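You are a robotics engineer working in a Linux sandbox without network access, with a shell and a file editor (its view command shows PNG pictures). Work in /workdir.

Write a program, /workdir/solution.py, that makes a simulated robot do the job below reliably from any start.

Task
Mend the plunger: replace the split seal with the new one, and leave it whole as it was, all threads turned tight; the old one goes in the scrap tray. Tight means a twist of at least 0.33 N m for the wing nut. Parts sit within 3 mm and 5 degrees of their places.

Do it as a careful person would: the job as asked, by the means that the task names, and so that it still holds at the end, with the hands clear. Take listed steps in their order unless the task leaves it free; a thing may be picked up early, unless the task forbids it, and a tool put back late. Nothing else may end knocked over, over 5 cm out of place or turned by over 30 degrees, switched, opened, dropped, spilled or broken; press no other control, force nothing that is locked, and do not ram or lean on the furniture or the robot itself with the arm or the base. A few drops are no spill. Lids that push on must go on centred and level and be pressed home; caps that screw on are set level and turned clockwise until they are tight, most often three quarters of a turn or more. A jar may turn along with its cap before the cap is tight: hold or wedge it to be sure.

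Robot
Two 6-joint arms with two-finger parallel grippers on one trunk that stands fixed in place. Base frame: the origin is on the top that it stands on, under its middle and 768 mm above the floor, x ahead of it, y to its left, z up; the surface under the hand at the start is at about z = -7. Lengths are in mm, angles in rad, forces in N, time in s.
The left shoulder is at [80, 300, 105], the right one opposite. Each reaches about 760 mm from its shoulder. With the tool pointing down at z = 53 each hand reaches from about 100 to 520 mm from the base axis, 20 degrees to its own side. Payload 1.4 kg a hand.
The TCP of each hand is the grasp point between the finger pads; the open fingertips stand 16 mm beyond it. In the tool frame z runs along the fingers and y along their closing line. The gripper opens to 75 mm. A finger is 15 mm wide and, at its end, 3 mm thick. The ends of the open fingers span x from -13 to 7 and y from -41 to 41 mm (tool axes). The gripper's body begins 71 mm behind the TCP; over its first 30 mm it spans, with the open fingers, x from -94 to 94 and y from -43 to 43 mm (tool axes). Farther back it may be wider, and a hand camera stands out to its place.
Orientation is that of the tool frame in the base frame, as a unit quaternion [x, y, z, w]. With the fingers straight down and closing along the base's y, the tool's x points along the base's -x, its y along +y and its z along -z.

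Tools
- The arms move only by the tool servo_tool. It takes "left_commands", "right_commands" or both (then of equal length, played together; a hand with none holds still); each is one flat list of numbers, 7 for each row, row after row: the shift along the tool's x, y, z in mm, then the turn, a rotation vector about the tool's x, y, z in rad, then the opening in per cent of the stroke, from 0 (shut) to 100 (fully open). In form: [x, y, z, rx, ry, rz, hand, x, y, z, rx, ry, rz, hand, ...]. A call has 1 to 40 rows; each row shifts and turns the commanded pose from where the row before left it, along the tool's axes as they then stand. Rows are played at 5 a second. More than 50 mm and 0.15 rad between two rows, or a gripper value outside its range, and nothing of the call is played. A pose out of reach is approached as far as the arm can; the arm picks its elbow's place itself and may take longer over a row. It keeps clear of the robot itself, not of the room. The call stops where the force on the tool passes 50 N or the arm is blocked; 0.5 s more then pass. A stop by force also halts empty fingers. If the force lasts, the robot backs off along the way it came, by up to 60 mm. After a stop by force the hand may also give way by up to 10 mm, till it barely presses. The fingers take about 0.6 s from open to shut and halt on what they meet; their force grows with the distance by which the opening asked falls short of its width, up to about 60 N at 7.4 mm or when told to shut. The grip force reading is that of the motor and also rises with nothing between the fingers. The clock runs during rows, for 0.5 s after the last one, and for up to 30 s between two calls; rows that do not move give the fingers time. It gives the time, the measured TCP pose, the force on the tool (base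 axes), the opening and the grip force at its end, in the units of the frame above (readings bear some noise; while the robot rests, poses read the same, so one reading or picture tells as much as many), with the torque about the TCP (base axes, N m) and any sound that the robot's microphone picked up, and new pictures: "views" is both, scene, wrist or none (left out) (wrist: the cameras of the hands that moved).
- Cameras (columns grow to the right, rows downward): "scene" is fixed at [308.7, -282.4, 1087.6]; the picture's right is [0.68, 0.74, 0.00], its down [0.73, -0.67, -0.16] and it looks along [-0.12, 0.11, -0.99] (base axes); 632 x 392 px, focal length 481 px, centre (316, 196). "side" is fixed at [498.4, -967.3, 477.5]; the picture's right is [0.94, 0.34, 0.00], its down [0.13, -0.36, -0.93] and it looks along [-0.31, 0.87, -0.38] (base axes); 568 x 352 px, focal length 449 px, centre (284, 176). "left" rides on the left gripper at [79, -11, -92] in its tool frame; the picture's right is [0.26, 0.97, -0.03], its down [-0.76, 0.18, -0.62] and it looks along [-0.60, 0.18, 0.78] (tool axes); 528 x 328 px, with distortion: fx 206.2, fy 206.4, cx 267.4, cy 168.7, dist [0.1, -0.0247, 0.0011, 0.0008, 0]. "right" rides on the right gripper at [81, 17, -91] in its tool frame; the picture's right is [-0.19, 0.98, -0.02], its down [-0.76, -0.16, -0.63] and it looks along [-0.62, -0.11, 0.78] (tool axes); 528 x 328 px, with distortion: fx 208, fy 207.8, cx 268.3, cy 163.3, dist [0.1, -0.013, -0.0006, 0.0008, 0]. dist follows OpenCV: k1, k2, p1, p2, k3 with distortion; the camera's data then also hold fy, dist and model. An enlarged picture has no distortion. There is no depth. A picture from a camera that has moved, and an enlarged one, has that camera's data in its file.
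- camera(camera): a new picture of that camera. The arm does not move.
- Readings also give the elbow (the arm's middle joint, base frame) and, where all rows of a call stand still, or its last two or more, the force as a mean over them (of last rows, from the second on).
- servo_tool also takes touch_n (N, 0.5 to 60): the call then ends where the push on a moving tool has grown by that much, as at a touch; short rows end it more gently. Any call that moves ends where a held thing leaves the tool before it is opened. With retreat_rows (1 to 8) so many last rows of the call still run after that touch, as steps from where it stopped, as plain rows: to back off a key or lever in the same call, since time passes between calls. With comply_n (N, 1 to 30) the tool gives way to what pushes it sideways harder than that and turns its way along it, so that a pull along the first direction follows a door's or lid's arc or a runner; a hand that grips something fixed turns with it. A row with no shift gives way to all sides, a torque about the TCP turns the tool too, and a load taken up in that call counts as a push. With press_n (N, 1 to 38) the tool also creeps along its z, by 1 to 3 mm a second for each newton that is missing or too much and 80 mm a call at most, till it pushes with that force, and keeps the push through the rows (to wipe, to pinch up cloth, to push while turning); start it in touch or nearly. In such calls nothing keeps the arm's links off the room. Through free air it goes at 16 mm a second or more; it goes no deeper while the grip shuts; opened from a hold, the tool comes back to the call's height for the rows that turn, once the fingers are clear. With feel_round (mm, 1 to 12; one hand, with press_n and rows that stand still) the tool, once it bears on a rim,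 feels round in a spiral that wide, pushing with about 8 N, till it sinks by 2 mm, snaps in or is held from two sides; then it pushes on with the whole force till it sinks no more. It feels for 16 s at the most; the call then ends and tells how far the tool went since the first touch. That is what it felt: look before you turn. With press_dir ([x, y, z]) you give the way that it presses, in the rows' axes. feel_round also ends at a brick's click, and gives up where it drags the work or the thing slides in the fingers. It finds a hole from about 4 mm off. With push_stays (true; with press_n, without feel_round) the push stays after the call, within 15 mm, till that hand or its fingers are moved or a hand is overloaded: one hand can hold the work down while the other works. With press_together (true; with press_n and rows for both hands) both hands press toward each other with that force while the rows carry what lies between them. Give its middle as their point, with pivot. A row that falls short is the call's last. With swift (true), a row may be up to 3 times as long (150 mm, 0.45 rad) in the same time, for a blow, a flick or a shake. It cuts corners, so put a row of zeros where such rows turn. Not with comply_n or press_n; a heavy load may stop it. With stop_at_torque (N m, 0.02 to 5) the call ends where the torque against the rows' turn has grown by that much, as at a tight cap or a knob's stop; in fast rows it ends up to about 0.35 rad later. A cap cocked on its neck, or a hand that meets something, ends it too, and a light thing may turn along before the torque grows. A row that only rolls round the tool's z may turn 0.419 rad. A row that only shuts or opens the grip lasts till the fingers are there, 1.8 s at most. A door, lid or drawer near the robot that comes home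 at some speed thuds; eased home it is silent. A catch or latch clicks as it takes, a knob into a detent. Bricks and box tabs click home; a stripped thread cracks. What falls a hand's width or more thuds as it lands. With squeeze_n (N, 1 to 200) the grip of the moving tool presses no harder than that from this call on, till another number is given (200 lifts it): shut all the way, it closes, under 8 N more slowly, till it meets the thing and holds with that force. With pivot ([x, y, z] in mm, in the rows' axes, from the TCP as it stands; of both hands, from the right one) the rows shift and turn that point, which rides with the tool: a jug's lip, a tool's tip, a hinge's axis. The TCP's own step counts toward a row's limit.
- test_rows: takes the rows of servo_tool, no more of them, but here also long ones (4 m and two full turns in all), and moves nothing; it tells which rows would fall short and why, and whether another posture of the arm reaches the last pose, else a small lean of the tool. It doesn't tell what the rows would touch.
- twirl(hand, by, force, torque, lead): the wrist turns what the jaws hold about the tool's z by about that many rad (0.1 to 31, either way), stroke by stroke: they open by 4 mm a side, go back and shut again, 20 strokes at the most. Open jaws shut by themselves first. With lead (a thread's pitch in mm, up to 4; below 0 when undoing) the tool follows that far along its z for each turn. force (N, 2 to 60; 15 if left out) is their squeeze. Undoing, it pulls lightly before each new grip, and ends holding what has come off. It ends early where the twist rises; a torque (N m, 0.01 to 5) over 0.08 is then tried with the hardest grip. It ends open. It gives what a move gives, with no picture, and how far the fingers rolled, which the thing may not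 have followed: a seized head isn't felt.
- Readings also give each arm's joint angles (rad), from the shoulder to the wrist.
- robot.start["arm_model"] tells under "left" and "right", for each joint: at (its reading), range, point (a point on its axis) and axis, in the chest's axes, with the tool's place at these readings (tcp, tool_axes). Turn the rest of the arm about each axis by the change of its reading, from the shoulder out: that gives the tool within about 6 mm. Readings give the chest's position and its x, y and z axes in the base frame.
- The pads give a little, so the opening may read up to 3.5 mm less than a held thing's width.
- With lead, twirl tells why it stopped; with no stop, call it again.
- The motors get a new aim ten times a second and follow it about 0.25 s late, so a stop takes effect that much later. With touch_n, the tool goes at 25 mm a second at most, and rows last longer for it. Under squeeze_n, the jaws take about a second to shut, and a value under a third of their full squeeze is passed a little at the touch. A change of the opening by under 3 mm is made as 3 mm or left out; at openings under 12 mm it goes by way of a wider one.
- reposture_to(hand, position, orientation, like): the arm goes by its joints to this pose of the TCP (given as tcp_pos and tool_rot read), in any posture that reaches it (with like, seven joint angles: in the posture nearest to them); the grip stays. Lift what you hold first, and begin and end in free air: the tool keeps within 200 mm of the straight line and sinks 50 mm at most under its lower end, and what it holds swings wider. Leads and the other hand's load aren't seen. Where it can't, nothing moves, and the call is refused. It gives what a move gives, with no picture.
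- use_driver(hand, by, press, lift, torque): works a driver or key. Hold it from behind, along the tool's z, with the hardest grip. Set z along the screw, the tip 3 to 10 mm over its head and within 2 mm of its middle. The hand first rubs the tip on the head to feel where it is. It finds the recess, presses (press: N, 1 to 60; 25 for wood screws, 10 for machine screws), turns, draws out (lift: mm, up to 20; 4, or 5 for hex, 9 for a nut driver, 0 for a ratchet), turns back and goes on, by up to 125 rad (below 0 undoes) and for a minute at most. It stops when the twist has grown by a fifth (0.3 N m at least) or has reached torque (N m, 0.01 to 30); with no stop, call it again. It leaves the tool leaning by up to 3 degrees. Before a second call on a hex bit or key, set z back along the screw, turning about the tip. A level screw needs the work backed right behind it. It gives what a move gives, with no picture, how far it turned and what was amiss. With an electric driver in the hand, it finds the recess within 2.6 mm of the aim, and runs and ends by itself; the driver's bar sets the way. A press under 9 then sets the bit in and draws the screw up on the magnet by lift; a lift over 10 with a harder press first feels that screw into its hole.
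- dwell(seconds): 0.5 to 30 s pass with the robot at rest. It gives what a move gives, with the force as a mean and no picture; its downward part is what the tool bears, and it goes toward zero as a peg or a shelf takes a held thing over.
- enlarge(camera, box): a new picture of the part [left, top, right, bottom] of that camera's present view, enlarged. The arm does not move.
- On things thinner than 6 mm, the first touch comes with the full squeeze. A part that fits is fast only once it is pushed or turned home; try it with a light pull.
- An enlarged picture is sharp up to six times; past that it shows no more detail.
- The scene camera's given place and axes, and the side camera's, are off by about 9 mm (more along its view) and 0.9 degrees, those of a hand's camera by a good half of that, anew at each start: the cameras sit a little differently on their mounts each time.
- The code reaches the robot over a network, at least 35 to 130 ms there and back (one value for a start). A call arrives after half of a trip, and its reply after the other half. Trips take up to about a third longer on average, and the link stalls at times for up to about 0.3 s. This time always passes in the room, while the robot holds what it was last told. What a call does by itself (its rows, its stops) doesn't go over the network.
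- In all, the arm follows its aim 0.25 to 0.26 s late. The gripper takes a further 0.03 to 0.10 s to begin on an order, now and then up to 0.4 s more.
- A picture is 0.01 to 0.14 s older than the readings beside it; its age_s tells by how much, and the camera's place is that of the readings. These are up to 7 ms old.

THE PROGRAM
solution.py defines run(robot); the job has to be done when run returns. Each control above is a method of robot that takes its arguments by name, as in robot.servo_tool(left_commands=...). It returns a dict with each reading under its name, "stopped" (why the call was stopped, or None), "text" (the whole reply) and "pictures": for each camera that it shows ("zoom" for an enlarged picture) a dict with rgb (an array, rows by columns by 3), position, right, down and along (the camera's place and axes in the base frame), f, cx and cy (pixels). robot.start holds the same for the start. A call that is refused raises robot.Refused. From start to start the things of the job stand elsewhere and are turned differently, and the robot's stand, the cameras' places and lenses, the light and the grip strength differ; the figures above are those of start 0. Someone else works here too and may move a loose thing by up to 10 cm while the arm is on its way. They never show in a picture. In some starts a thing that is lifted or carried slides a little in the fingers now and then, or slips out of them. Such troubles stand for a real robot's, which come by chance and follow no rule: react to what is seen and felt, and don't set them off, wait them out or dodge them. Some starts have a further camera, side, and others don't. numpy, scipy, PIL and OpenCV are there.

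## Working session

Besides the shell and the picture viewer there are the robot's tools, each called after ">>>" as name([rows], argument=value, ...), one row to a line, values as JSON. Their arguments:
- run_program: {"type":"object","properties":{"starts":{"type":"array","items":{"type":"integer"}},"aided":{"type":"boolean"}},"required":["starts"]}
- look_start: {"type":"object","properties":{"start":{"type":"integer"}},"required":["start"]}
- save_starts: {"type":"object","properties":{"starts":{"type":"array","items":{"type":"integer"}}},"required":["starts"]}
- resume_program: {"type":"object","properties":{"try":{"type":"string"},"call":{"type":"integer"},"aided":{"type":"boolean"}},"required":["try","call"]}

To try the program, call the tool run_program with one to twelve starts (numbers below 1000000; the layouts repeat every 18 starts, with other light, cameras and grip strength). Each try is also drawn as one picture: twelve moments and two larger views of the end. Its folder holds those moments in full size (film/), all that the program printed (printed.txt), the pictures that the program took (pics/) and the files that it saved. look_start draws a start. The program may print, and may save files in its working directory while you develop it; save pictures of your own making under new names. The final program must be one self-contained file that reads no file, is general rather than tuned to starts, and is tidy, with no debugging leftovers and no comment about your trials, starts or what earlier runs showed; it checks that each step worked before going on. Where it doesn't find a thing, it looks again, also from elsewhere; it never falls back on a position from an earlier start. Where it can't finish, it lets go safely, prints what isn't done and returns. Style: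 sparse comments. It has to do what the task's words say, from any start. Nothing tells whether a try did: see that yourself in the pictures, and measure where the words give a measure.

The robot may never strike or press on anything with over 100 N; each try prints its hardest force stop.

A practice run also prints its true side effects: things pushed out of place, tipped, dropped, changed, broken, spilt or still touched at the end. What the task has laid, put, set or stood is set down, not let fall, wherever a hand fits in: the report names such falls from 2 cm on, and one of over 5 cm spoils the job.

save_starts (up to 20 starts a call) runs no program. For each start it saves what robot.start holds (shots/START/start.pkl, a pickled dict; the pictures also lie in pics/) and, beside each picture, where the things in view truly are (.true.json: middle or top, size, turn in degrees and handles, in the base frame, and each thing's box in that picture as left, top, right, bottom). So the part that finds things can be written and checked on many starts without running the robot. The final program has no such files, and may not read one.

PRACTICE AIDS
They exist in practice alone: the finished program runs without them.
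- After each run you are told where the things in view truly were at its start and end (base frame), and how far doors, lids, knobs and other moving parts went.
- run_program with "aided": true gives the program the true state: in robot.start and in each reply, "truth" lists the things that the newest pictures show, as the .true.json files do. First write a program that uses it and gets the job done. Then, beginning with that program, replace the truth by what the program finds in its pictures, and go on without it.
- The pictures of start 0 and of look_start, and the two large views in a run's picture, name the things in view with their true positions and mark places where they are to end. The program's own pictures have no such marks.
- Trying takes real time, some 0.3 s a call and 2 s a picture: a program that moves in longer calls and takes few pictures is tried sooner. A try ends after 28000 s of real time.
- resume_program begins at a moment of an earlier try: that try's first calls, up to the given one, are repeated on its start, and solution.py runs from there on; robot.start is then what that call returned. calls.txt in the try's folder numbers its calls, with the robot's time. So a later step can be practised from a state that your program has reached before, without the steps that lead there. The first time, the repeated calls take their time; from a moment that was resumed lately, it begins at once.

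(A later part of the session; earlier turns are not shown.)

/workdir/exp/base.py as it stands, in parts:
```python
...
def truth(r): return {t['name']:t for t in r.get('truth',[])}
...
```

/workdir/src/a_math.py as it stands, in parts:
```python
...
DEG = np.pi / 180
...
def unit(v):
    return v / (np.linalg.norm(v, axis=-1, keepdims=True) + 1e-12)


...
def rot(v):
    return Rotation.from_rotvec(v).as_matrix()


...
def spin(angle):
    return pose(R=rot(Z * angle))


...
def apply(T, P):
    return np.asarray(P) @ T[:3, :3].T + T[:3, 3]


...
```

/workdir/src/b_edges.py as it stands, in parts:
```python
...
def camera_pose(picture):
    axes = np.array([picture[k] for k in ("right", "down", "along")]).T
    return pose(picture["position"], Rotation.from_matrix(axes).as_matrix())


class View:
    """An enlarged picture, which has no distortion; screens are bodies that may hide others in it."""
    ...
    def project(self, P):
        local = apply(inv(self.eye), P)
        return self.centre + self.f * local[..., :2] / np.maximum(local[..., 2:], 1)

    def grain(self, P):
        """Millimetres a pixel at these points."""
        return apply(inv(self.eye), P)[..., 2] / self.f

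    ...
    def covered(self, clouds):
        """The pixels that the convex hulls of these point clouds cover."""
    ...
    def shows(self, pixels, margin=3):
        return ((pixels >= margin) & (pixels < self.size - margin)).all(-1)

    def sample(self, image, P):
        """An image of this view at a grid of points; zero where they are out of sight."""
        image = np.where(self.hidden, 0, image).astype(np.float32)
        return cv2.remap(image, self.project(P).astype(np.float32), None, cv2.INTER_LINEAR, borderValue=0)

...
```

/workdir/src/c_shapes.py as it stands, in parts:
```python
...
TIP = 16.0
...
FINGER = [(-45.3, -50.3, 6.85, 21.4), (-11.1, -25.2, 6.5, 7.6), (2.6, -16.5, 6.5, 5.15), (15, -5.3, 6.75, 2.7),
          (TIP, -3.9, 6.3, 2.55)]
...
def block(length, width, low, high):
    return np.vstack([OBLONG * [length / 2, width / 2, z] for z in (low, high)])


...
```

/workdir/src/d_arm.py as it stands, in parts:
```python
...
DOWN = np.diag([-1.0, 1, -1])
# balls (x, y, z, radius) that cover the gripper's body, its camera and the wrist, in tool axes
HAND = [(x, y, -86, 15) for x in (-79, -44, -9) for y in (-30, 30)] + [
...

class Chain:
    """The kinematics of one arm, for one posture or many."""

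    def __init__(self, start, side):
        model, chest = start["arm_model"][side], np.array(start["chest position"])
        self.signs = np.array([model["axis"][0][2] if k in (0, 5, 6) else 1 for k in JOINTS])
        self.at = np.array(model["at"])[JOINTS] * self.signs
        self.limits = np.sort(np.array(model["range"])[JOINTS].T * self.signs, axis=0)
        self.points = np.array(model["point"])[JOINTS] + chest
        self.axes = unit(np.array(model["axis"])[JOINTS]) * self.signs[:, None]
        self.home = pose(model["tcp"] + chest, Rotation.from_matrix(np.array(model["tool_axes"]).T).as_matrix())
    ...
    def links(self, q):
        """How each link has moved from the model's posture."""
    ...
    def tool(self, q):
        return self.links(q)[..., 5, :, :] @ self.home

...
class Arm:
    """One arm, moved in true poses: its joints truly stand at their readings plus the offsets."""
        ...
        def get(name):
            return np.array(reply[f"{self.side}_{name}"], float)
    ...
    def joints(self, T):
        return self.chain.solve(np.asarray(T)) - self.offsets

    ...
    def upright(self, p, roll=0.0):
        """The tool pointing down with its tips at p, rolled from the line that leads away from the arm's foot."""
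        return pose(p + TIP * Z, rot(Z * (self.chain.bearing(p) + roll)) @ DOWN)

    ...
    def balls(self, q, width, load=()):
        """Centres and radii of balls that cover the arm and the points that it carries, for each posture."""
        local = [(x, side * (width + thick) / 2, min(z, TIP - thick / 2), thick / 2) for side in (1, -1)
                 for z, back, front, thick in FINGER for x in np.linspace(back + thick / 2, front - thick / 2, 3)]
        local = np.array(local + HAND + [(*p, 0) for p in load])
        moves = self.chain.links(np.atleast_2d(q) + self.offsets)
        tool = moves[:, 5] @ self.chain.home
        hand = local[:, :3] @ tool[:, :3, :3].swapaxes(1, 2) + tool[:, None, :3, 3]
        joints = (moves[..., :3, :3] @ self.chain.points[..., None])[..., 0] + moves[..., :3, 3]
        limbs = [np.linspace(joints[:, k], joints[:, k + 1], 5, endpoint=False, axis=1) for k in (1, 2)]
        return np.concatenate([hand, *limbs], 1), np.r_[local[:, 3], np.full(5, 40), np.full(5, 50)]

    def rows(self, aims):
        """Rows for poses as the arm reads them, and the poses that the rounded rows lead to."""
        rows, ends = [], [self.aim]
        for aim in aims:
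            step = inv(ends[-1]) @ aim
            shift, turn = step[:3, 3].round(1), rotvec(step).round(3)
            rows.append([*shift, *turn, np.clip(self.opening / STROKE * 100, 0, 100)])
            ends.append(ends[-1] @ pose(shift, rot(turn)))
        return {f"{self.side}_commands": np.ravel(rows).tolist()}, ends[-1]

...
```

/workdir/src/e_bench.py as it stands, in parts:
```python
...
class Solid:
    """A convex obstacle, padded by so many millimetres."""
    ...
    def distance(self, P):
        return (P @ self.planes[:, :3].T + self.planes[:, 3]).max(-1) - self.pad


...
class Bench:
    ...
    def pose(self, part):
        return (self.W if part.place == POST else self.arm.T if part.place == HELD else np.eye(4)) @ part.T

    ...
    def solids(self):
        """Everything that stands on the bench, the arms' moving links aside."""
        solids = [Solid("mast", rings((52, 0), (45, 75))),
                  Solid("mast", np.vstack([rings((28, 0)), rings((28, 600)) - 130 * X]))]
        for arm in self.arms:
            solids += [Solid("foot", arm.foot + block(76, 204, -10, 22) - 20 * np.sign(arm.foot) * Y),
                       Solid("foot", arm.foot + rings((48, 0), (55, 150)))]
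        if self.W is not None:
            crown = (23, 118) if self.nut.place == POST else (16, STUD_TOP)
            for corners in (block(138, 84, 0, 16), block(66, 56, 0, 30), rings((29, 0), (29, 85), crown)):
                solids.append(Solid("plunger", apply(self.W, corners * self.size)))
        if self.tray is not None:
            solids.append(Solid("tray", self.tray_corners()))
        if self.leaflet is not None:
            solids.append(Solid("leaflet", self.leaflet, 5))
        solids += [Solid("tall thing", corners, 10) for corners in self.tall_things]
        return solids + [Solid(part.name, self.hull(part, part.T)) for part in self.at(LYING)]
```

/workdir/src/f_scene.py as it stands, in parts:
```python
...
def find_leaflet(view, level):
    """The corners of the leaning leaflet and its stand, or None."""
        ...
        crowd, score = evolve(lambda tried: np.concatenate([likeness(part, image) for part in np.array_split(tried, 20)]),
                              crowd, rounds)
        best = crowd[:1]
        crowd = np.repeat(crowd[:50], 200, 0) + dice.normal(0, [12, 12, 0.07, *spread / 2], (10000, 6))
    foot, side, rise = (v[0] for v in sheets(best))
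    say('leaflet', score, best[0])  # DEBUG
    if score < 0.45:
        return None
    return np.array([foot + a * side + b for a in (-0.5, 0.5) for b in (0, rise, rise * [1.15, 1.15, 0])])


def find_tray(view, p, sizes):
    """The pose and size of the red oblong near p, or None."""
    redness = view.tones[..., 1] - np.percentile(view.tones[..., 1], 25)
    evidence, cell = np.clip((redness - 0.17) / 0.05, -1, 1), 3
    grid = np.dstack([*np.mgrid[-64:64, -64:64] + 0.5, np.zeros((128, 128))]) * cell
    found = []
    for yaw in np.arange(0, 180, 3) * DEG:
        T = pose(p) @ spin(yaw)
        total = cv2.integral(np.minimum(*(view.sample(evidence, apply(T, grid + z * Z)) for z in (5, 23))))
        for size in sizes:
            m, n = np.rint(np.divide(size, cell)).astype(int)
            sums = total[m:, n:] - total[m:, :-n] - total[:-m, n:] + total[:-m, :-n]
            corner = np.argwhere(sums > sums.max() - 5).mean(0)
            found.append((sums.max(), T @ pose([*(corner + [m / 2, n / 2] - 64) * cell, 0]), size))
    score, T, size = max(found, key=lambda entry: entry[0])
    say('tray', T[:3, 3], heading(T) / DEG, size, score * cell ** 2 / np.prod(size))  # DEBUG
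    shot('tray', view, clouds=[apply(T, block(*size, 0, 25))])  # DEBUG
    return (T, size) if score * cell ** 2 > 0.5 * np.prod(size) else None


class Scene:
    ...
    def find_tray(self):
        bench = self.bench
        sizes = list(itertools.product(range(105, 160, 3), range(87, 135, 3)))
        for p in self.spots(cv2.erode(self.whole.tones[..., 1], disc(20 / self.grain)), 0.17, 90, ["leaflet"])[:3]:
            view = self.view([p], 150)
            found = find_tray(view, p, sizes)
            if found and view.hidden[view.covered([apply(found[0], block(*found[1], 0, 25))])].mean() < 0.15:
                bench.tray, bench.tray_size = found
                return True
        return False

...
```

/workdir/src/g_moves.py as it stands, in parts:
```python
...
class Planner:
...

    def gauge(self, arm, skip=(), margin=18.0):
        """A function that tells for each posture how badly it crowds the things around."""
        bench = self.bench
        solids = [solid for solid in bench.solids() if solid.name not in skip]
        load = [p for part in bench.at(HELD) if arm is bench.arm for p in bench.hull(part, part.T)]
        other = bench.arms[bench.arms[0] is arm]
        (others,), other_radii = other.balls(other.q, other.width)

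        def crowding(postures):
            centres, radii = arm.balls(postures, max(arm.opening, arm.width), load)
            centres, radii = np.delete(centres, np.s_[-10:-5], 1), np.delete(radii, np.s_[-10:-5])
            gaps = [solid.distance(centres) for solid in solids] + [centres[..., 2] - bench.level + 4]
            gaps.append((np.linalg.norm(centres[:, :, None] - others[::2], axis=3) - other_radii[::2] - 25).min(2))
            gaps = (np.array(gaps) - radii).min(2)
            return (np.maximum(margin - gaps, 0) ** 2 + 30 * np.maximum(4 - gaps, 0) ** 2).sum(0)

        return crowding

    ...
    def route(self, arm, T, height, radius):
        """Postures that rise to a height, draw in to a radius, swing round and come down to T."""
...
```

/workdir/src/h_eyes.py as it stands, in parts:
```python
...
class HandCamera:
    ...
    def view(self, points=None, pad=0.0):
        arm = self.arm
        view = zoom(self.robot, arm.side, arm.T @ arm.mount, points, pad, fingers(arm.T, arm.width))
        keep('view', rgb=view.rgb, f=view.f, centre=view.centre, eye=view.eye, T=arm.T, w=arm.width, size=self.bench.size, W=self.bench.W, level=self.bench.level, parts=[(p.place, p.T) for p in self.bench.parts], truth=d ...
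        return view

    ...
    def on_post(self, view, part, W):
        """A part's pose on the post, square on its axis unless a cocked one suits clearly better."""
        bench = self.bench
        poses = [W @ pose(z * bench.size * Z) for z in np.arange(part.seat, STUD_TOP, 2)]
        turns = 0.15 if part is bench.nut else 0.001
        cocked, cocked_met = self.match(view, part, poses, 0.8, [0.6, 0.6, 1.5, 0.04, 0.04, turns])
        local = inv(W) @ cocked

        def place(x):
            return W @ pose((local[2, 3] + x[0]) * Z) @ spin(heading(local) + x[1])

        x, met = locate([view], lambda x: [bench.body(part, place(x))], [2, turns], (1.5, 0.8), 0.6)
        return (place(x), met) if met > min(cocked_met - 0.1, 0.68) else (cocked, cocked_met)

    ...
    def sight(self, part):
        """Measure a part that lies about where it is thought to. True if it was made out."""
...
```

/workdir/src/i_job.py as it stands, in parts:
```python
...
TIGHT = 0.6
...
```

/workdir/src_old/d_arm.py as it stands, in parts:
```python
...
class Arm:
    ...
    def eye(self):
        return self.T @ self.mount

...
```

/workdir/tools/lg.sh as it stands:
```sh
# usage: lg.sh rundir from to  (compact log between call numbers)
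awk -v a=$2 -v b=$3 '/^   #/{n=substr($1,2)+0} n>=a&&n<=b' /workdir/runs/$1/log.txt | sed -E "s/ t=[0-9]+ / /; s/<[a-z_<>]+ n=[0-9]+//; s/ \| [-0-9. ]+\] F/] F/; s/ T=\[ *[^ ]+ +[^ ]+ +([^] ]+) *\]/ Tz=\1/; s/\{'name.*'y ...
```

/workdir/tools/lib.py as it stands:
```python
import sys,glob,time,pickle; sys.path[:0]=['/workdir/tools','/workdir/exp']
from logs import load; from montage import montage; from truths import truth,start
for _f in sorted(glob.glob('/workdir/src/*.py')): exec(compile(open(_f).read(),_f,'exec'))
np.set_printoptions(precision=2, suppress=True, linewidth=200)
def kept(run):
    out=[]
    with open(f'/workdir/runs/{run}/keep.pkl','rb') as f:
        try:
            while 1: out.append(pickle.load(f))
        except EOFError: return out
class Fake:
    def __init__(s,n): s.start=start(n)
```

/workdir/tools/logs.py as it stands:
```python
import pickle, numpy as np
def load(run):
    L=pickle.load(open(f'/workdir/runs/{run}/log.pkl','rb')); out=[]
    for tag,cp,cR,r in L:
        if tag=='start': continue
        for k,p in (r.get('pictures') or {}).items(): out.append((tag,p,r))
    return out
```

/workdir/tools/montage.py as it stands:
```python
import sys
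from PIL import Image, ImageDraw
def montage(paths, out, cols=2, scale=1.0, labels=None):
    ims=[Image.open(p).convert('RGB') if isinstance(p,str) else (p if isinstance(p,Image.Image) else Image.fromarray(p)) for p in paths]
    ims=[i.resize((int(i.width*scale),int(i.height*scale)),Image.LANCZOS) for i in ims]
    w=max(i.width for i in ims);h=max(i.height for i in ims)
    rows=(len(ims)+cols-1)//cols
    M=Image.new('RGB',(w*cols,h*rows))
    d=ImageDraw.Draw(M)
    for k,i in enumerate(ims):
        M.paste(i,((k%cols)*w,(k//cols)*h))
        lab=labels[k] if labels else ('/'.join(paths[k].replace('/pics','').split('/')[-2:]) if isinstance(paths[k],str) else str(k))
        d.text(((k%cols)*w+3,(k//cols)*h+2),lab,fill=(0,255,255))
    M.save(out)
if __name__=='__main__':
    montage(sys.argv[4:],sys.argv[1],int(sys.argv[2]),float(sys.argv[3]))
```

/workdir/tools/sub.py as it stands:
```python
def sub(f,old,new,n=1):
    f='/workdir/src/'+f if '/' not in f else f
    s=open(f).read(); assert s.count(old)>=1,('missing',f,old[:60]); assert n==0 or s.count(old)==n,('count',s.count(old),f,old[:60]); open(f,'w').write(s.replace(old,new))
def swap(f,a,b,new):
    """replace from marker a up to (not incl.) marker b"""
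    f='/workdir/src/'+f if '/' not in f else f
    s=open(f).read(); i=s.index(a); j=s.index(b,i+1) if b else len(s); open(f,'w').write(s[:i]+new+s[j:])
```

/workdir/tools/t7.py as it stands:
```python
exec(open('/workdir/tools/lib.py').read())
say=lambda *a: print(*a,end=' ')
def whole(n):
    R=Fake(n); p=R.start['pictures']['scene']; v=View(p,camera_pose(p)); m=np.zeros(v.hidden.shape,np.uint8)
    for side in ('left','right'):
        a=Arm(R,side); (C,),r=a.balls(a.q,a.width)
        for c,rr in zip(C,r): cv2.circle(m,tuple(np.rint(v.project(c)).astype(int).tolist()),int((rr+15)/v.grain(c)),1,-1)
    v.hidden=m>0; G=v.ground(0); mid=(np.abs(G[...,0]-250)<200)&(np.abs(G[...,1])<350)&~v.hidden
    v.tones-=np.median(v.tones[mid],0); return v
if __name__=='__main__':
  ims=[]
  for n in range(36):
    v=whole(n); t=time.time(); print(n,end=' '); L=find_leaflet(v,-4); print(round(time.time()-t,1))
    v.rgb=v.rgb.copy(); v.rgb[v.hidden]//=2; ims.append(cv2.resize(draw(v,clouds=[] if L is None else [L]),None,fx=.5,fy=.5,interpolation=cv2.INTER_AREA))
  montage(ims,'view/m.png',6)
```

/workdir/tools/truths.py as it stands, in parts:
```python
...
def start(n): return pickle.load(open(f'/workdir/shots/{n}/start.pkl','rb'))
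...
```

```bash
cd /workdir
cat > /tmp/t.py <<'EOF'
exec(open('/workdir/tools/t7.py').read().split("if __name__")[0])
n=10
T=truth(n)['leaflet']; print(T)
R=Fake(n); b=Bench(R); arm=b.arms[0]
L=find_leaflet(whole(n),-4); print(L)
c=np.array(T['centre']); M=pose([c[0],c[1],T['foot_top_z'][0]])@spin(T['yaw']*DEG); l,w,h=T['size']
for s in (1,-1):
    true=apply(M,[[x*l/2,y*w/2*s,z] for x in (-1,1) for y,z in ((-1,0),(1,0),(0,h))]); print(true)
    if true[0,0]<true[1,0]: S=Solid('l',true)
A=arm.upright(np.array([226,92,33.])); B=arm.upright(np.array([365,-232,28.]),-15*DEG)
q=np.linspace(*arm.joints([A,B]),20); C,r=arm.balls(q,70)
g=S.distance(C)-r; print(g.min(1), g.argmin(1))
g=Solid('l',L+[25,13,2]).distance(C)-r; print(g.min(1))
for n in range(36):
    T=truth(n).get('leaflet'); L=find_leaflet(whole(n),-4)
    if L is None or T is None: continue
    print(n,T['size'],T['tilt'],T['yaw'])
EOF
OMP_NUM_THREADS=1 python3 /tmp/t.py | head -50; grep -E 'leaflet|plunger \[|learnt' runs/014_start10/log.txt
```

```text
{'name': 'leaflet', 'centre': [555.0, -41.0, 129.0], 'size': [437.0, 203.0, 266.0], 'yaw': -48.0, 'tilt': 0, 'foot_top_z': [-4.0, 262.0], 'box': [-20, 13, 147, 259]}
leaflet 0.8524194663085559 [ 449.97 -122.54   -0.84  436.44    0.38  244.58] [[ 303.98   39.65   -4.  ]
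 [ 428.06  151.33  240.58]
 [ 446.67  168.08   -4.  ]
 [ 595.96 -284.73   -4.  ]
 [ 720.04 -173.06  240.58]
 [ 738.65 -156.3    -4.  ]]
[[ 333.37   53.46   -4.  ]
 [ 484.22  189.29   -4.  ]
 [ 408.79  121.38  262.  ]
 [ 625.78 -271.29   -4.  ]
 [ 776.63 -135.46   -4.  ]
 [ 701.21 -203.38  262.  ]]
[[ 484.22  189.29   -4.  ]
 [ 333.37   53.46   -4.  ]
 [ 408.79  121.38  262.  ]
 [ 776.63 -135.46   -4.  ]
 [ 625.78 -271.29   -4.  ]
 [ 701.21 -203.38  262.  ]]
[ 53.45  36.45  20.03  11.46  -0.87   1.11   4.54   8.85  11.5   15.48  20.76  27.29  35.01  43.87  53.79  64.72  76.58  89.3  102.78 116.96] [17 16 15 30 30 30 30 31 31 31 31 31 31 31 31 31 31 31 31 31]
[ 55.23  37.96  35.86  27.92  28.49  30.34  33.45  37.3   39.64  43.14  47.74  53.41  60.11  67.77  76.35  85.77  95.99 106.4  116.04 126.18]
leaflet 0.8185966796318276 [ 414.18 -162.83   -0.83  402.65    0.39  241.58] 0 [410.0, 200.0, 245.0] 0 -48.0
leaflet 0.8474308229464936 [ 473.62 -141.62   -0.77  434.03    0.38  248.08] 1 [431.0, 196.0, 266.0] 0 -44.0
leaflet 0.7919520397647994 [420.43 -46.04  -1.63 456.29   0.4  263.46] 2 [438.0, 211.0, 272.0] 0 -94.0
leaflet 0.6702075505195377 [ 458.48 -261.26   -0.6   437.4     0.38  264.61] 3 [433.0, 209.0, 272.0] 0 -35.0
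leaflet 0.6789008239443395 [ 385.58 -224.16   -1.59  415.67    0.39  233.35] 4 [403.0, 187.0, 251.0] 0 -90.0
leaflet 0.8131390446055926 [ 475.55 -189.38   -0.62  444.69    0.37  255.56] 5 [436.0, 195.0, 279.0] 0 -34.0
leaflet 0.7696978691119113 [493.75 -26.43  -1.94 414.22   0.39 238.72] 6 [411.0, 199.0, 245.0] 0 -111.0
leaflet 0.6162783532995585 [ 421.23 -299.66   -1.93  401.72    0.38  236.75] 7 [399.0, 199.0, 231.0] 0 -110.0
leaflet 0.6778952522477896 [294.45 323.91  -1.71 370.26   0.38 229.37] 8 [365.0, 167.0, 231.0] 0 -98.0
leaflet 0.8628573107128176 [447.69  40.05  -1.64 395.22   0.4  243.72] 9 [385.0, 169.0, 277.0] 0 -95.0
leaflet 0.8524194663085559 [ 449.97 -122.54   -0.84  436.44    0.38  244.58] 10 [437.0, 203.0, 266.0] 0 -48.0
leaflet 0.8493494226067686 [461.72 -31.63   2.4  387.68   0.38 226.81] 11 [375.0, 170.0, 229.0] 3 136.0
leaflet 0.8242689184948315 [-148.88  -65.87    1.95  434.45    0.4   242.24] leaflet 0.8106502220424077 [356.24 110.34  -2.27 384.41   0.38 230.64] 13 [373.0, 171.0, 241.0] 0 -129.0
leaflet 0.8359112625097807 [428.75 -77.02  -1.39 418.67   0.39 223.  ] 14 [423.0, 186.0, 241.0] 0 -80.0
leaflet 0.6859600645255207 [552.27 158.76  -2.17 429.2    0.38 252.67] 15 [431.0, 194.0, 268.0] 0 -125.0
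leaflet 0.8442731482431294 [460.97  30.62  -1.52 468.17   0.4  243.24] 16 [474.0, 218.0, 269.0] 0 -88.0
leaflet 0.8591366375725075 [ 587.55 -153.74   -0.63  443.59    0.38  240.27] 17 [426.0, 199.0, 263.0] 0 -37.0
leaflet 0.8541860492115012 [ 421.64 -144.09   -0.85  413.72    0.38  252.22] 18 [410.0, 200.0, 245.0] 0 -48.0
leaflet 0.8657319999076922 [ 479.26 -153.83   -0.77  448.71    0.38  248.06] 19 [431.0, 196.0, 266.0] 0 -44.0
leaflet 0.7717476344976593 [416.24 -54.32  -1.65 451.21   0.41 263.81] 20 [438.0, 211.0, 272.0] 0 -94.0
leaflet 0.7555914252080327 [ 489.18 -288.08   -0.61  447.47    0.38  256.85] 21 [433.0, 209.0, 272.0] 0 -35.0
leaflet 0.5615874363608265 [ 377.79 -218.96   -1.56  414.44    0.39  242.66] 22 [403.0, 187.0, 251.0] 0 -89.0
leaflet 0.8397701761801268 [ 495.03 -193.59   -0.6   436.82    0.38  234.85] 23 [436.0, 195.0, 279.0] 0 -34.0
leaflet 0.8384414377192726 [474.7  -17.57  -1.95 405.89   0.4  235.79] 24 [411.0, 199.0, 245.0] 0 -111.0
leaflet 0.7516107493657013 [ 423.06 -308.86   -1.93  403.69    0.39  230.59] 25 [399.0, 199.0, 231.0] 0 -110.0
leaflet 0.6627212191332981 [331.54 336.1   -1.71 373.23   0.36 224.31] 26 [365.0, 167.0, 231.0] 0 -98.0
leaflet 0.8672008299862752 [442.08  69.44  -1.65 397.53   0.4  246.66] 27 [385.0, 169.0, 277.0] 0 -95.0
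leaflet 0.8516995532932253 [ 478.42 -119.53   -0.84  446.49    0.39  241.79] 28 [437.0, 203.0, 266.0] 0 -48.0
leaflet 0.401442769277846 [570.51 359.23  -2.06 395.51   0.42 268.57] leaflet 0.8262945381310965 [-129.37  -64.4     1.95  423.01    0.4   237.78] leaflet 0.8315217173258787 [347.32 120.3   -2.27 383.18   0.37 236.58] 31 [373.0, 171.0, 241.0] 0 -129.0
leaflet 0.8536724307191709 [ 450.12 -122.68   -0.84  434.95    0.38  246.48]
plunger [ 269.06 -166.77   -4.  ] 0.936358736930491 0.9213134386120966 0.8577545603543627 0.7623574144486692
leaflet 0.8495381673272785 [ 450.57 -123.27   -0.84  433.28    0.38  247.  ]
learnt [ 0.04 -0.04  0.29  0.31  1.29 -0.22] [ 293.45 -152.85   -2.45] [0.94 0.94 0.95] 1.5561673706055739
learnt [ 0.03 -0.12  0.38  0.71  1.28 -0.39] [ 291.53 -154.14   -2.56] [0.94 0.94 0.96] 2.6060551730497465
learnt [ 0.19 -0.08  0.3   0.83  1.34  0.69] [ 290.16 -154.29   -1.57] [0.93 0.93 0.96] 3.6589458890647637
learnt [ 0.18 -0.42  0.37  1.19  1.38  0.68] [ 288.37 -155.47   -1.34] [0.94 0.94 0.96] 7.610484342861765
```

```bash
cd /workdir && cat > /tmp/t.py <<'EOF'
exec(open('/workdir/tools/t7.py').read().split("if __name__")[0])
n=10
R=Fake(n); b=Bench(R); arm=b.arms[0]; arm.offsets=np.array([ 0.18,-0.42,0.37,1.19,1.38,0.68])*DEG; b.level=-1.34
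L=find_leaflet(whole(n),-4); print()
tilt=rot(np.array([6.8,-7.1,0])*DEG)
A=arm.upright(np.array([219.5,91,40.])); B=arm.upright(np.array([358.6,-234.5,28.]),-15*DEG)
for k in kept('014_start10'):
    if k[1]==181: A=k[2]['T']; print(A)
arm.aim=arm.chain.tool(arm.joints(A)); P=Planner(b)
for h in (0,50,75,105):
  for rad in (1000,330):
    q=P.route(arm,B,h,rad); C,r=arm.balls(q,70); g=Solid('l',L+[19.3,11.3,2]).distance(C)-r
    print(h,rad,len(q),g.min(),np.unravel_index(g.argmin(),g.shape))
EOF
OMP_NUM_THREADS=1 python3 /tmp/t.py; python3 tools/montage.py /tmp/m.png 2 1.2 runs/014_start10/v031_171_tray.jpg runs/014_start10/v032_181_sight.jpg runs/014_start10/v001_1_scene.jpg $(ls shots/10/pics/*side.png shots/28/pics/*side.png shots/0/pics/*side.png 2>/dev/null | head -1)
```

```text
leaflet 0.8524194663085559 [ 449.97 -122.54   -0.84  436.44    0.38  244.58] 
[[ -0.38  -0.91  -0.15 219.48]
 [ -0.93   0.37   0.05  91.05]
 [  0.01   0.15  -0.99  56.09]
 [  0.     0.     0.     1.  ]]
0 1000 18 24.090030260701155 (np.int64(1), np.int64(30))
0 330 22 56.255522568048974 (np.int64(0), np.int64(15))
50 1000 20 29.961522755827758 (np.int64(2), np.int64(30))
50 330 25 54.00755035429454 (np.int64(0), np.int64(16))
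75 1000 24 47.981981478962155 (np.int64(3), np.int64(30))
75 330 28 58.33771223164801 (np.int64(1), np.int64(15))
105 1000 26 55.02235456767214 (np.int64(0), np.int64(16))
105 330 29 55.02235456767214 (np.int64(0), np.int64(16))
```

View /tmp/m.png

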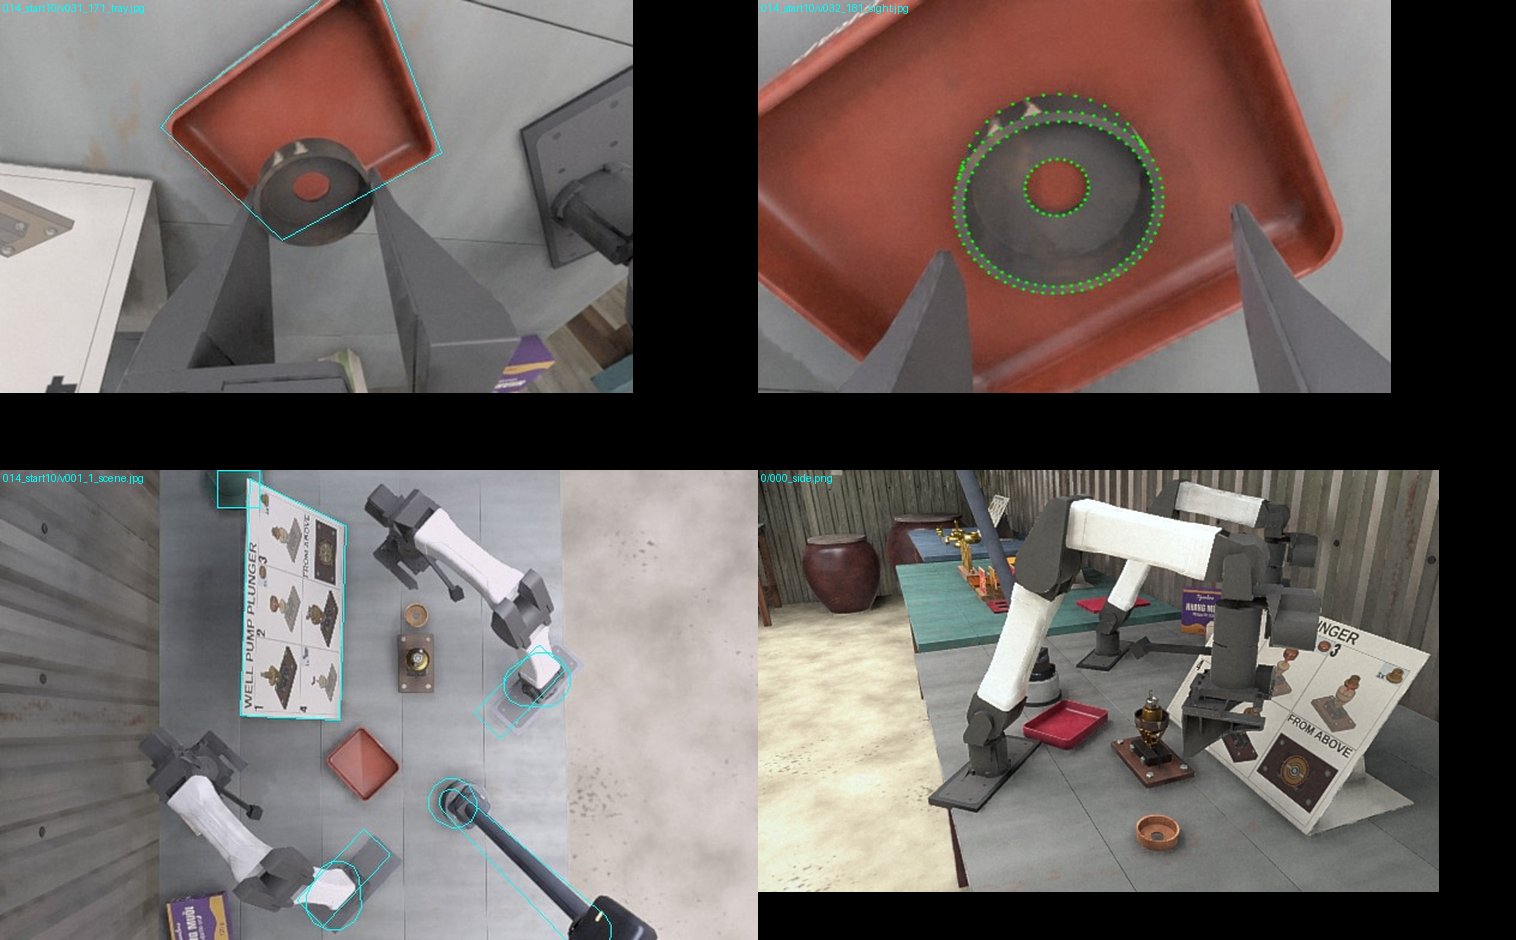

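```bash
cd /workdir && tail -9 runs/014_start14/log.txt | cut -c1-330; grep -v '^   #' runs/014_start16/log.txt | tail -12 | cut -c1-200; sh tools/lg.sh 014_start16 172 186 150; python3 tools/montage.py /tmp/m.png 2 1 $(ls runs/014_start16/v*jpg | tail -3) $(ls runs/014_start14/film/* | tail -1)
```

```text
   #187 t=353 settle<grip_on_post n=1 p=[224.7 -65.2  89.1] roll=-0 err=[-0.8 0.3 1.0 | 0.0 -0.1 0.1] F=[ 0.2 -0.1  0.6] T=[ 0.02  0.01 -0.03] w=35.0 g=0.0   
   #188 t=353 settle<grip_on_post n=1 p=[225.2 -65.7  88.3] roll=-0 err=[-0.3 -0.2 0.2 | -0.1 -0.1 0.1] F=[-0.6 -0.3  0.8] T=[-0.03  0.03  0.  ] w=35.0 g=0.1   
   #189 t=355 jaws<close_on n=2 p=[225.5 -65.7  88.1] roll=-0 err=[-0.0 -0.2 0.0 | -0.1 -0.1 0.1] F=[-0.7 -0.3  0. ] T=[ 0.04 -0.02  0.02] w=24.4 g=34.4 {'squeeze_n': 40.0}  
   #190 t=359 rise<lift_off n=15 p=[226.8 -65.1 127.8] roll=0 err=[1.2 0.4 -4.7 | -0.4 0.1 0.0] F=[-0.2 -1.2 -2.4] T=[ 0.02 -0.04 -0.02] w=24.4 g=33.9   
held follower [0.0 0.3 -29.4 | 0.3 0.1 30.1] 0.96
choose [ 329.44 -319.04   25.2 ] 45 385 60
park room [ 90.17  94.02 105.98  86.93 119.61  93.95 125.69 103.58 113.07 111.87 118.25  90.44]
travel [ 329.44 -319.04   50.2 ] 141 20
   #194 t=362 travel<park n=20 p=[ 218.6 -193.5  100.9] roll=16 err=[-110.6 122.7 50.5 | -0.8 0.7 8.7] F=[-1.3  0.3  2.3] T=[-0.02  0.03  0.05] w=4.8 g=0.1  stopped in row 9 (right hand): the held thing left the tool; the commanded pose is now the measured one heard: thud
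choose [213.31 428.56 177.44] 0 286 38
travel [212.88 428.2  177.43] 90 15
choose [294.14 225.74  19.23] -105 626 15
travel [292.59 222.26  88.42] 138 23
tray [292.4  250.81  -3.56] 0.0 (114, 129) 0.70486676054602
choose [292.66 249.74  19.23] -105 1073 15
travel [290.97 245.76  66.23] 18 3
sight split seal [293.52 253.44   5.67] [0.2 -0.5 -6.6 | 0.5 0.0 -0.0] 0.97
STEP fit the new seal
choose [ 197.59 -220.69   15.92] -30 148 15
travel [ 197.59 -220.69   42.42] 221 23
sight new seal [ 234.98 -259.86   -3.8 ] [37.4 -39.2 -0.2 | 0.1 -0.1 -0.0] 0.07
 #173 travel p=[294.8 220.8 89.6] roll=-105 err=[2.3 -1.6 1.2] F=[1.8 1.6 0.1] Tz=-0.02 w=55.1 g=38.4 
tray [292.4 250.81 -3.56] 0.0 (114, 129) 0.70
choose [292.66 249.74 19.23] -105 1073 15
travel [290.97 245.76 66.23] 18 3
 #177 travel p=[291.6 245.2 66. ] roll=-105 err=[0.7 -0.7 -0.3] F=[3.2 5.8 0.5] Tz=0.01 w=55.1 g=39.0 
 #178 lower p=[291.4 245.7 29.6] roll=-105 err=[0.4 -0.5 -1.8] F=[-2.2 -3.9 -1.3] Tz=-0.01 w=55.1 g=39.4 
 #179 settle p=[290.6 246.3 29.5] roll=-105 err=[-0.4 0.1 -1.9] F=[-0.7 0.4 0.1] Tz=0. w=55.1 g=38.9 
 #180 lower p=[291.3 248.6 28.1] roll=-105 err=[-0.0 2.0 6.7] F=[-3.5 -7.7 -0.5] Tz=0.01 w=55.4 g=39.8 
 #181 lower p=[291.6 248.9 28.5] roll=-105 err=[0.2 2.2 11.2] F=[1.7 2.8 2.5] Tz=-0.01 w=55.4 g=39.9 
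 #182 rise p=[291.8 248.5 31.3] roll=-105 err=[0.6 1.9 4.4] F=[-4.2 -7.1 -0.9] Tz=0.02 w=55.1 g=38.8 
 #183 jaws p=[291.6 247.9 30.9] roll=-105 err=[0.4 1.2 3.9] F=[-0.9 -2.2 -0.5] Tz=0. w=67.0 g=0.0 
 #184 rise p=[290.2 246.1 60.2] roll=-105 err=[-0.6 0.3 -1.1] F=[3.1 6.6 0.8] Tz=-0.05 w=67.0 g=0.1 
sight split seal [293.52 253.44 5.67] [0.2 -0.5 -6.6 | 0.5 0.0 -0.0] 0.97
STEP fit the new seal
choose [ 197.59 -220.69 15.92] -30 148 15
travel [ 197.59 -220.69 42.42] 221 23
```

View /tmp/m.png

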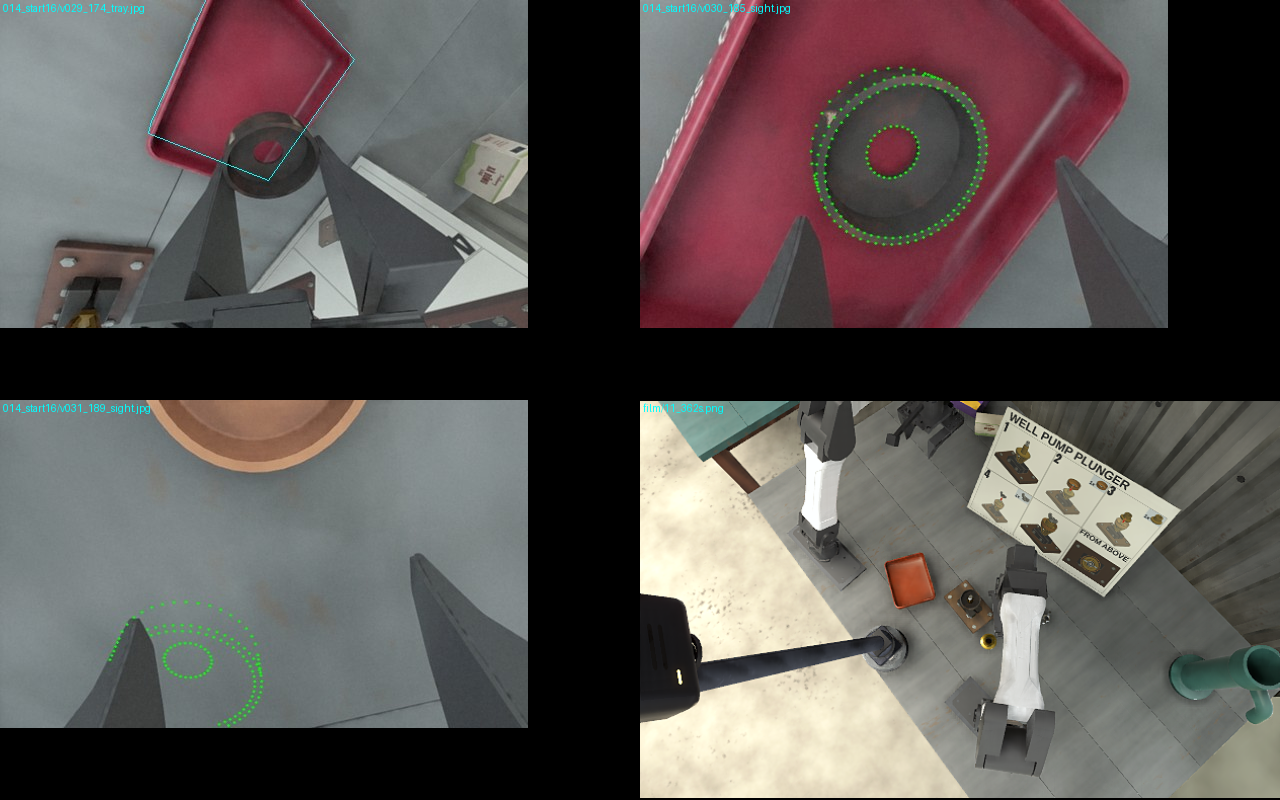

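```bash
cd /workdir && python3 tools/montage.py /tmp/m.png 2 1.4 runs/014_start10/v0*_288_*.jpg runs/014_start10/v0*_348_*.jpg runs/014_start10/v0*_259_*.jpg runs/014_start14/v02[0]_*.jpg; grep -h 'inspect wing' runs/014_start1[46]/log.txt | sed -E 's/.*\] ([0-9.]+ [0-9.]+) off seat \[[^ ]+ [^ ]+ ([^ ]+).*/\1 \2;/' | tr '\n' ' '
```

```text
0.94 0.96 -0.3; 0.94 0.95 -0.1; 0.92 0.97 -0.2; 0.93 0.89 0.4; 0.93 0.94 1.1; 0.92 0.95 1.7; 0.92 0.93 2.4; 0.91 0.97 3.0; 0.91 0.93 3.6; 0.91 0.92 4.3; 0.91 0.94 5.0; 0.91 0.92 5.6; 0.91 0.96 6.3; 0.92 0.94 6.9; 0.93 0.94 7.5; 0.91 0.95 8.2; 0.92 0.92 8.8; 0.91 0.92 0.3; 0.91 0.91 0.2; 0.87 0.89 0.6; 0.87 0.84 1.3; 0.88 0.86 2.0; 0.89 0.90 2.7; 0.88 0.94 3.3; 0.88 0.87 4.0; 0.88 0.89 4.8; 0.89 0.85 5.5; 0.88 0.88 6.3; 0.89 0.86 7.0; 
```

View /tmp/m.png

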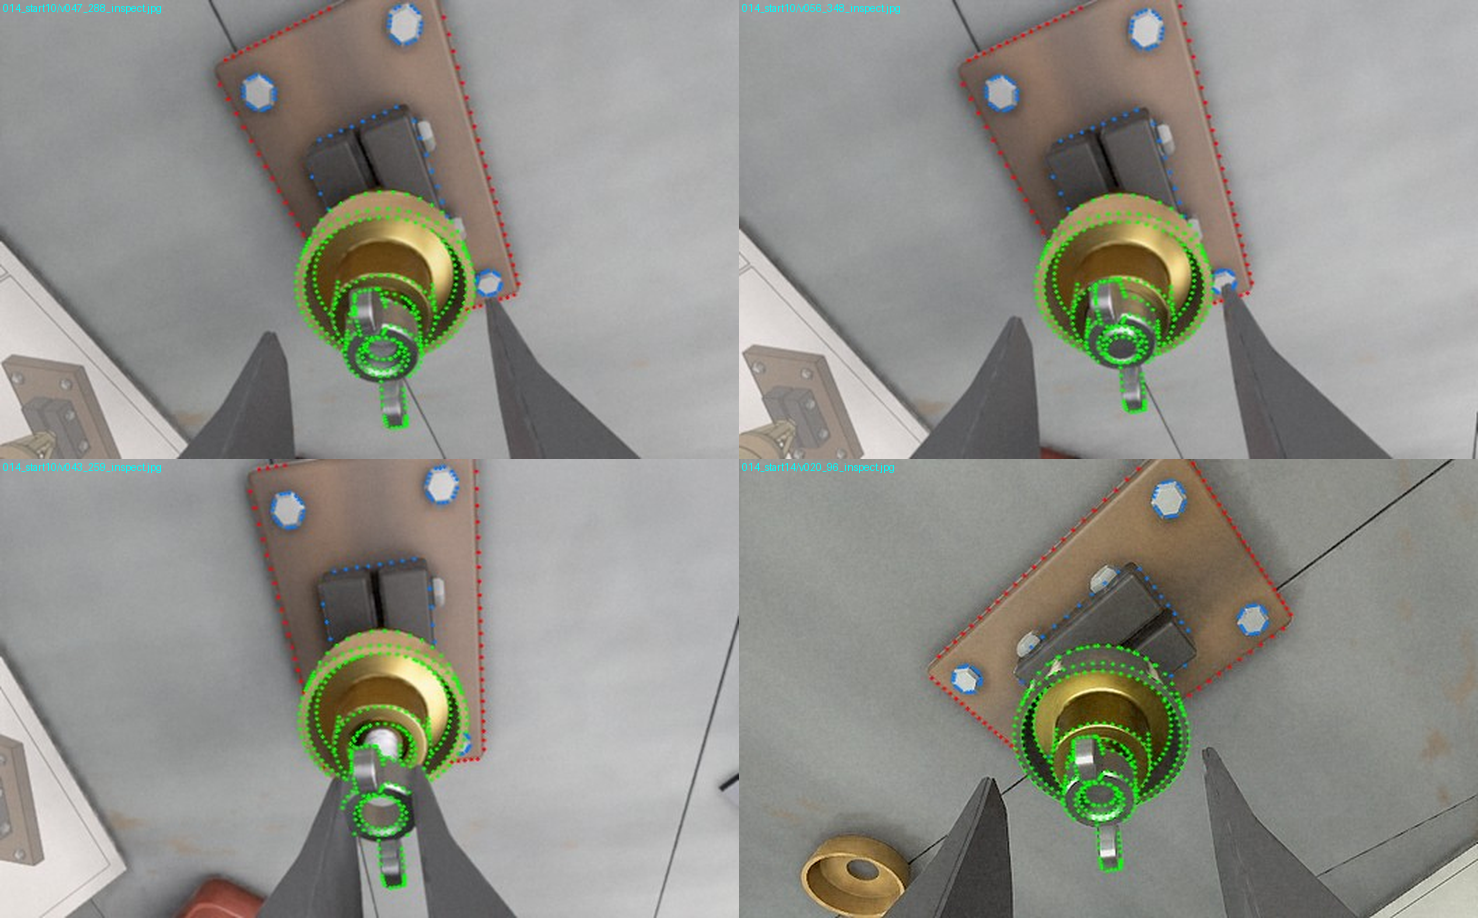

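```bash
cd /workdir && cat > /tmp/t.py <<'EOF'
exec(open('/workdir/tools/lib.py').read())
ims=[]
for n in range(36):
    R=Fake(n)
    if 'side' not in R.start['pictures']: continue
    p=R.start['pictures']['side']; v=View(p,camera_pose(p))
    for side in ('left','right'):
        a=Arm(R,side); c=apply(a.T,[-20,0,-110]); u=v.project(c); g=v.grain(c)
        if not v.shows(u,50) or g>2.0: continue
        k=4; im=cv2.resize((255*(v.rgb/255)**.6).astype(np.uint8),None,fx=k,fy=k,interpolation=cv2.INTER_CUBIC)
        (C,),r=a.balls(a.q,a.width)
        for cc,rr in zip(C,r): cv2.circle(im,tuple(np.rint((v.project(cc)+.5)*k).astype(int).tolist()),int(k*rr/v.grain(cc)),(0,255,0),1)
        h=int(190/g*k); x,y=(u*k).astype(int); im=np.pad(im,[(h,h),(h,h),(0,0)])[y:y+2*h,x:x+2*h]
        ims.append((g,cv2.resize(im,(400,400))))
ims.sort(key=lambda e:e[0]); montage([i for _,i in ims[:8]],'/tmp/m.png',4)
EOF
OMP_NUM_THREADS=1 python3 /tmp/t.py
```

```text
(no output)
```

View /tmp/m.png

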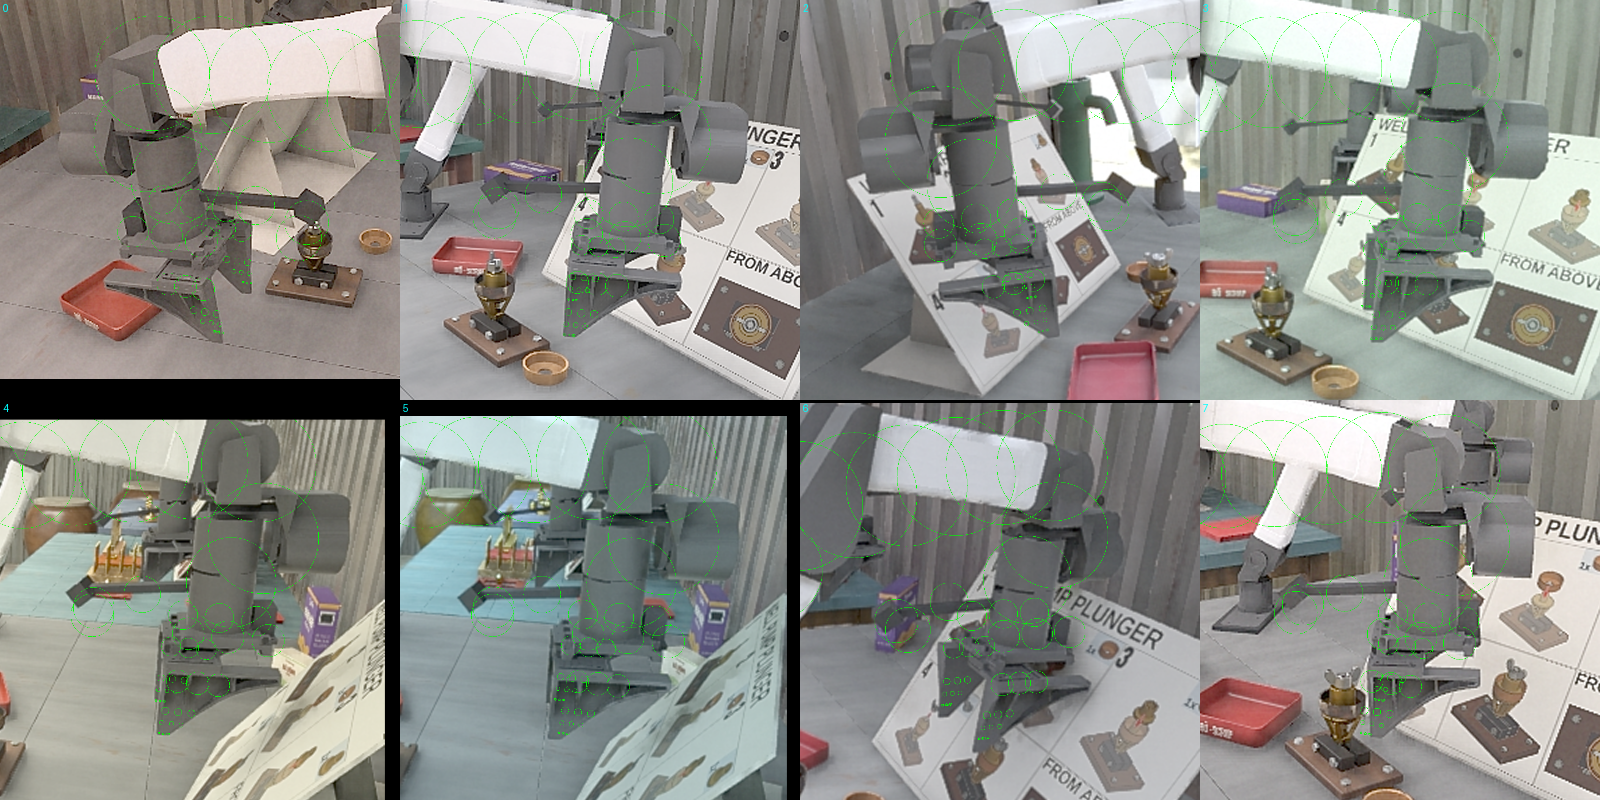

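```bash
cd /workdir
cp -r src /tmp/src_v1
cat > /tmp/e.py <<'EOF'
import sys; sys.path.insert(0,'tools')
from sub import *
swap('d_arm.py','# balls (x, y','''

class Chain''','''# balls (x, y, z, radius) in tool axes that cover a shut finger; the gripper's body and camera; the unrolled wrist
BLADE = [(x, thick / 2, min(z, TIP - thick / 2), thick / 2) for z, back, front, thick in FINGER
         for x in (back + thick / 2, front - thick / 2)] + [(-42, 5, -27, 7), (-70, 8, -48, 10), (-92, 8, -52, 8)]
HAND = [(x, y, -86, 17) for x in (-80, -44, -8) for y in (-30, 30)] + [
    (84, 13, -97, 21), (84, -13, -97, 21), (35, 0, -112, 18), (-44, 0, -130, 42)]
WRIST = np.array([(-44, 0, -180, 38), (-112, 0, -183, 44), (-50, 0, -240, 50)])
''')
swap('d_arm.py','''        local = [(x, side * (width + thick)''','''    def rows(''','''        blades = [(x, side * (y + width / 2), z, r) for x, y, z, r in BLADE for side in (1, -1)]
        local, q = np.array(blades + HAND + [(*p, 0) for p in load]), np.atleast_2d(q)
        hand = [balls[:, :3] @ T[:, :3, :3].swapaxes(1, 2) + T[:, None, :3, 3]
                for balls, T in ((local, self.true(q)), (WRIST, self.true(q * [1, 1, 1, 1, 1, 0])))]
        moves = self.chain.links(q + self.offsets)
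        joints = (moves[..., :3, :3] @ self.chain.points[..., None])[..., 0] + moves[..., :3, 3]
        limbs = [np.linspace(joints[:, k], joints[:, k + 1], 5, endpoint=False, axis=1) for k in (1, 2)]
        return np.concatenate(hand + limbs, 1), np.r_[local[:, 3], WRIST[:, 3], np.full(5, 40), np.full(5, 50)]

''')
sub('f_scene.py','''    return np.array([foot + a * side + b for a in (-0.5, 0.5) for b in (0, rise, rise * [1.15, 1.15, 0])])''',
'''    nearer = rise + 25 * unit(view.eye[:3, 3] - foot - rise)
    return np.array([foot + a * side + b for a in (-0.5, 0.5) for b in (0, nearer, rise * [1.15, 1.15, 0])])''')
sub('e_bench.py','Solid("leaflet", self.leaflet, 5)','Solid("leaflet", self.leaflet, 10)')
sub('g_moves.py','def gauge(self, arm, skip=(), margin=18.0)','def gauge(self, arm, skip=())')
sub('g_moves.py','''(np.maximum(margin - gaps, 0) ** 2 + 30 * np.maximum(4 - gaps, 0) ** 2).sum(0)''',
'''sum(weight * np.maximum(margin - gaps, 0) ** 2 for margin, weight in ((45, 0.06), (18, 1), (4, 30))).sum(0)''')
sub('b_edges.py','''        """An image of this view at a grid of points; zero where they are out of sight."""
        image = np.where(self.hidden, 0, image).astype(np.float32)
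        return cv2.remap(image, self''','''        """An image of this view at a grid of points; zero where they are out of the picture."""
        return cv2.remap(image.astype(np.float32), self''')
sub('f_scene.py','np.clip((redness - 0.17) / 0.05, -1, 1), 3','np.clip((redness - 0.17) / 0.05, view.hidden - 1.0, 1), 3')
sub('f_scene.py','''            view = self.view([p], 150)
            found = find_tray(view, p, sizes)
            if found and view.hidden[view.covered([apply(found[0], block(*found[1], 0, 25))])].mean() < 0.15:''','''            found = find_tray(self.view([p], 150), p, sizes)
            if found:''')
sub('h_eyes.py','''        return (place(x), met) if met > min(cocked_met - 0.1, 0.68) else (cocked, cocked_met)''','''        return place(x) if met > min(cocked_met - 0.1, 0.65) else cocked, max(met, cocked_met)''')
EOF
python3 /tmp/e.py && sh tools/mk.sh; (for i in $(seq 1 60); do top -b -n 1 | head -3 | tail -1; sleep 20; done > /tmp/top.log 2>&1 &)
```

```text
(no output)
```

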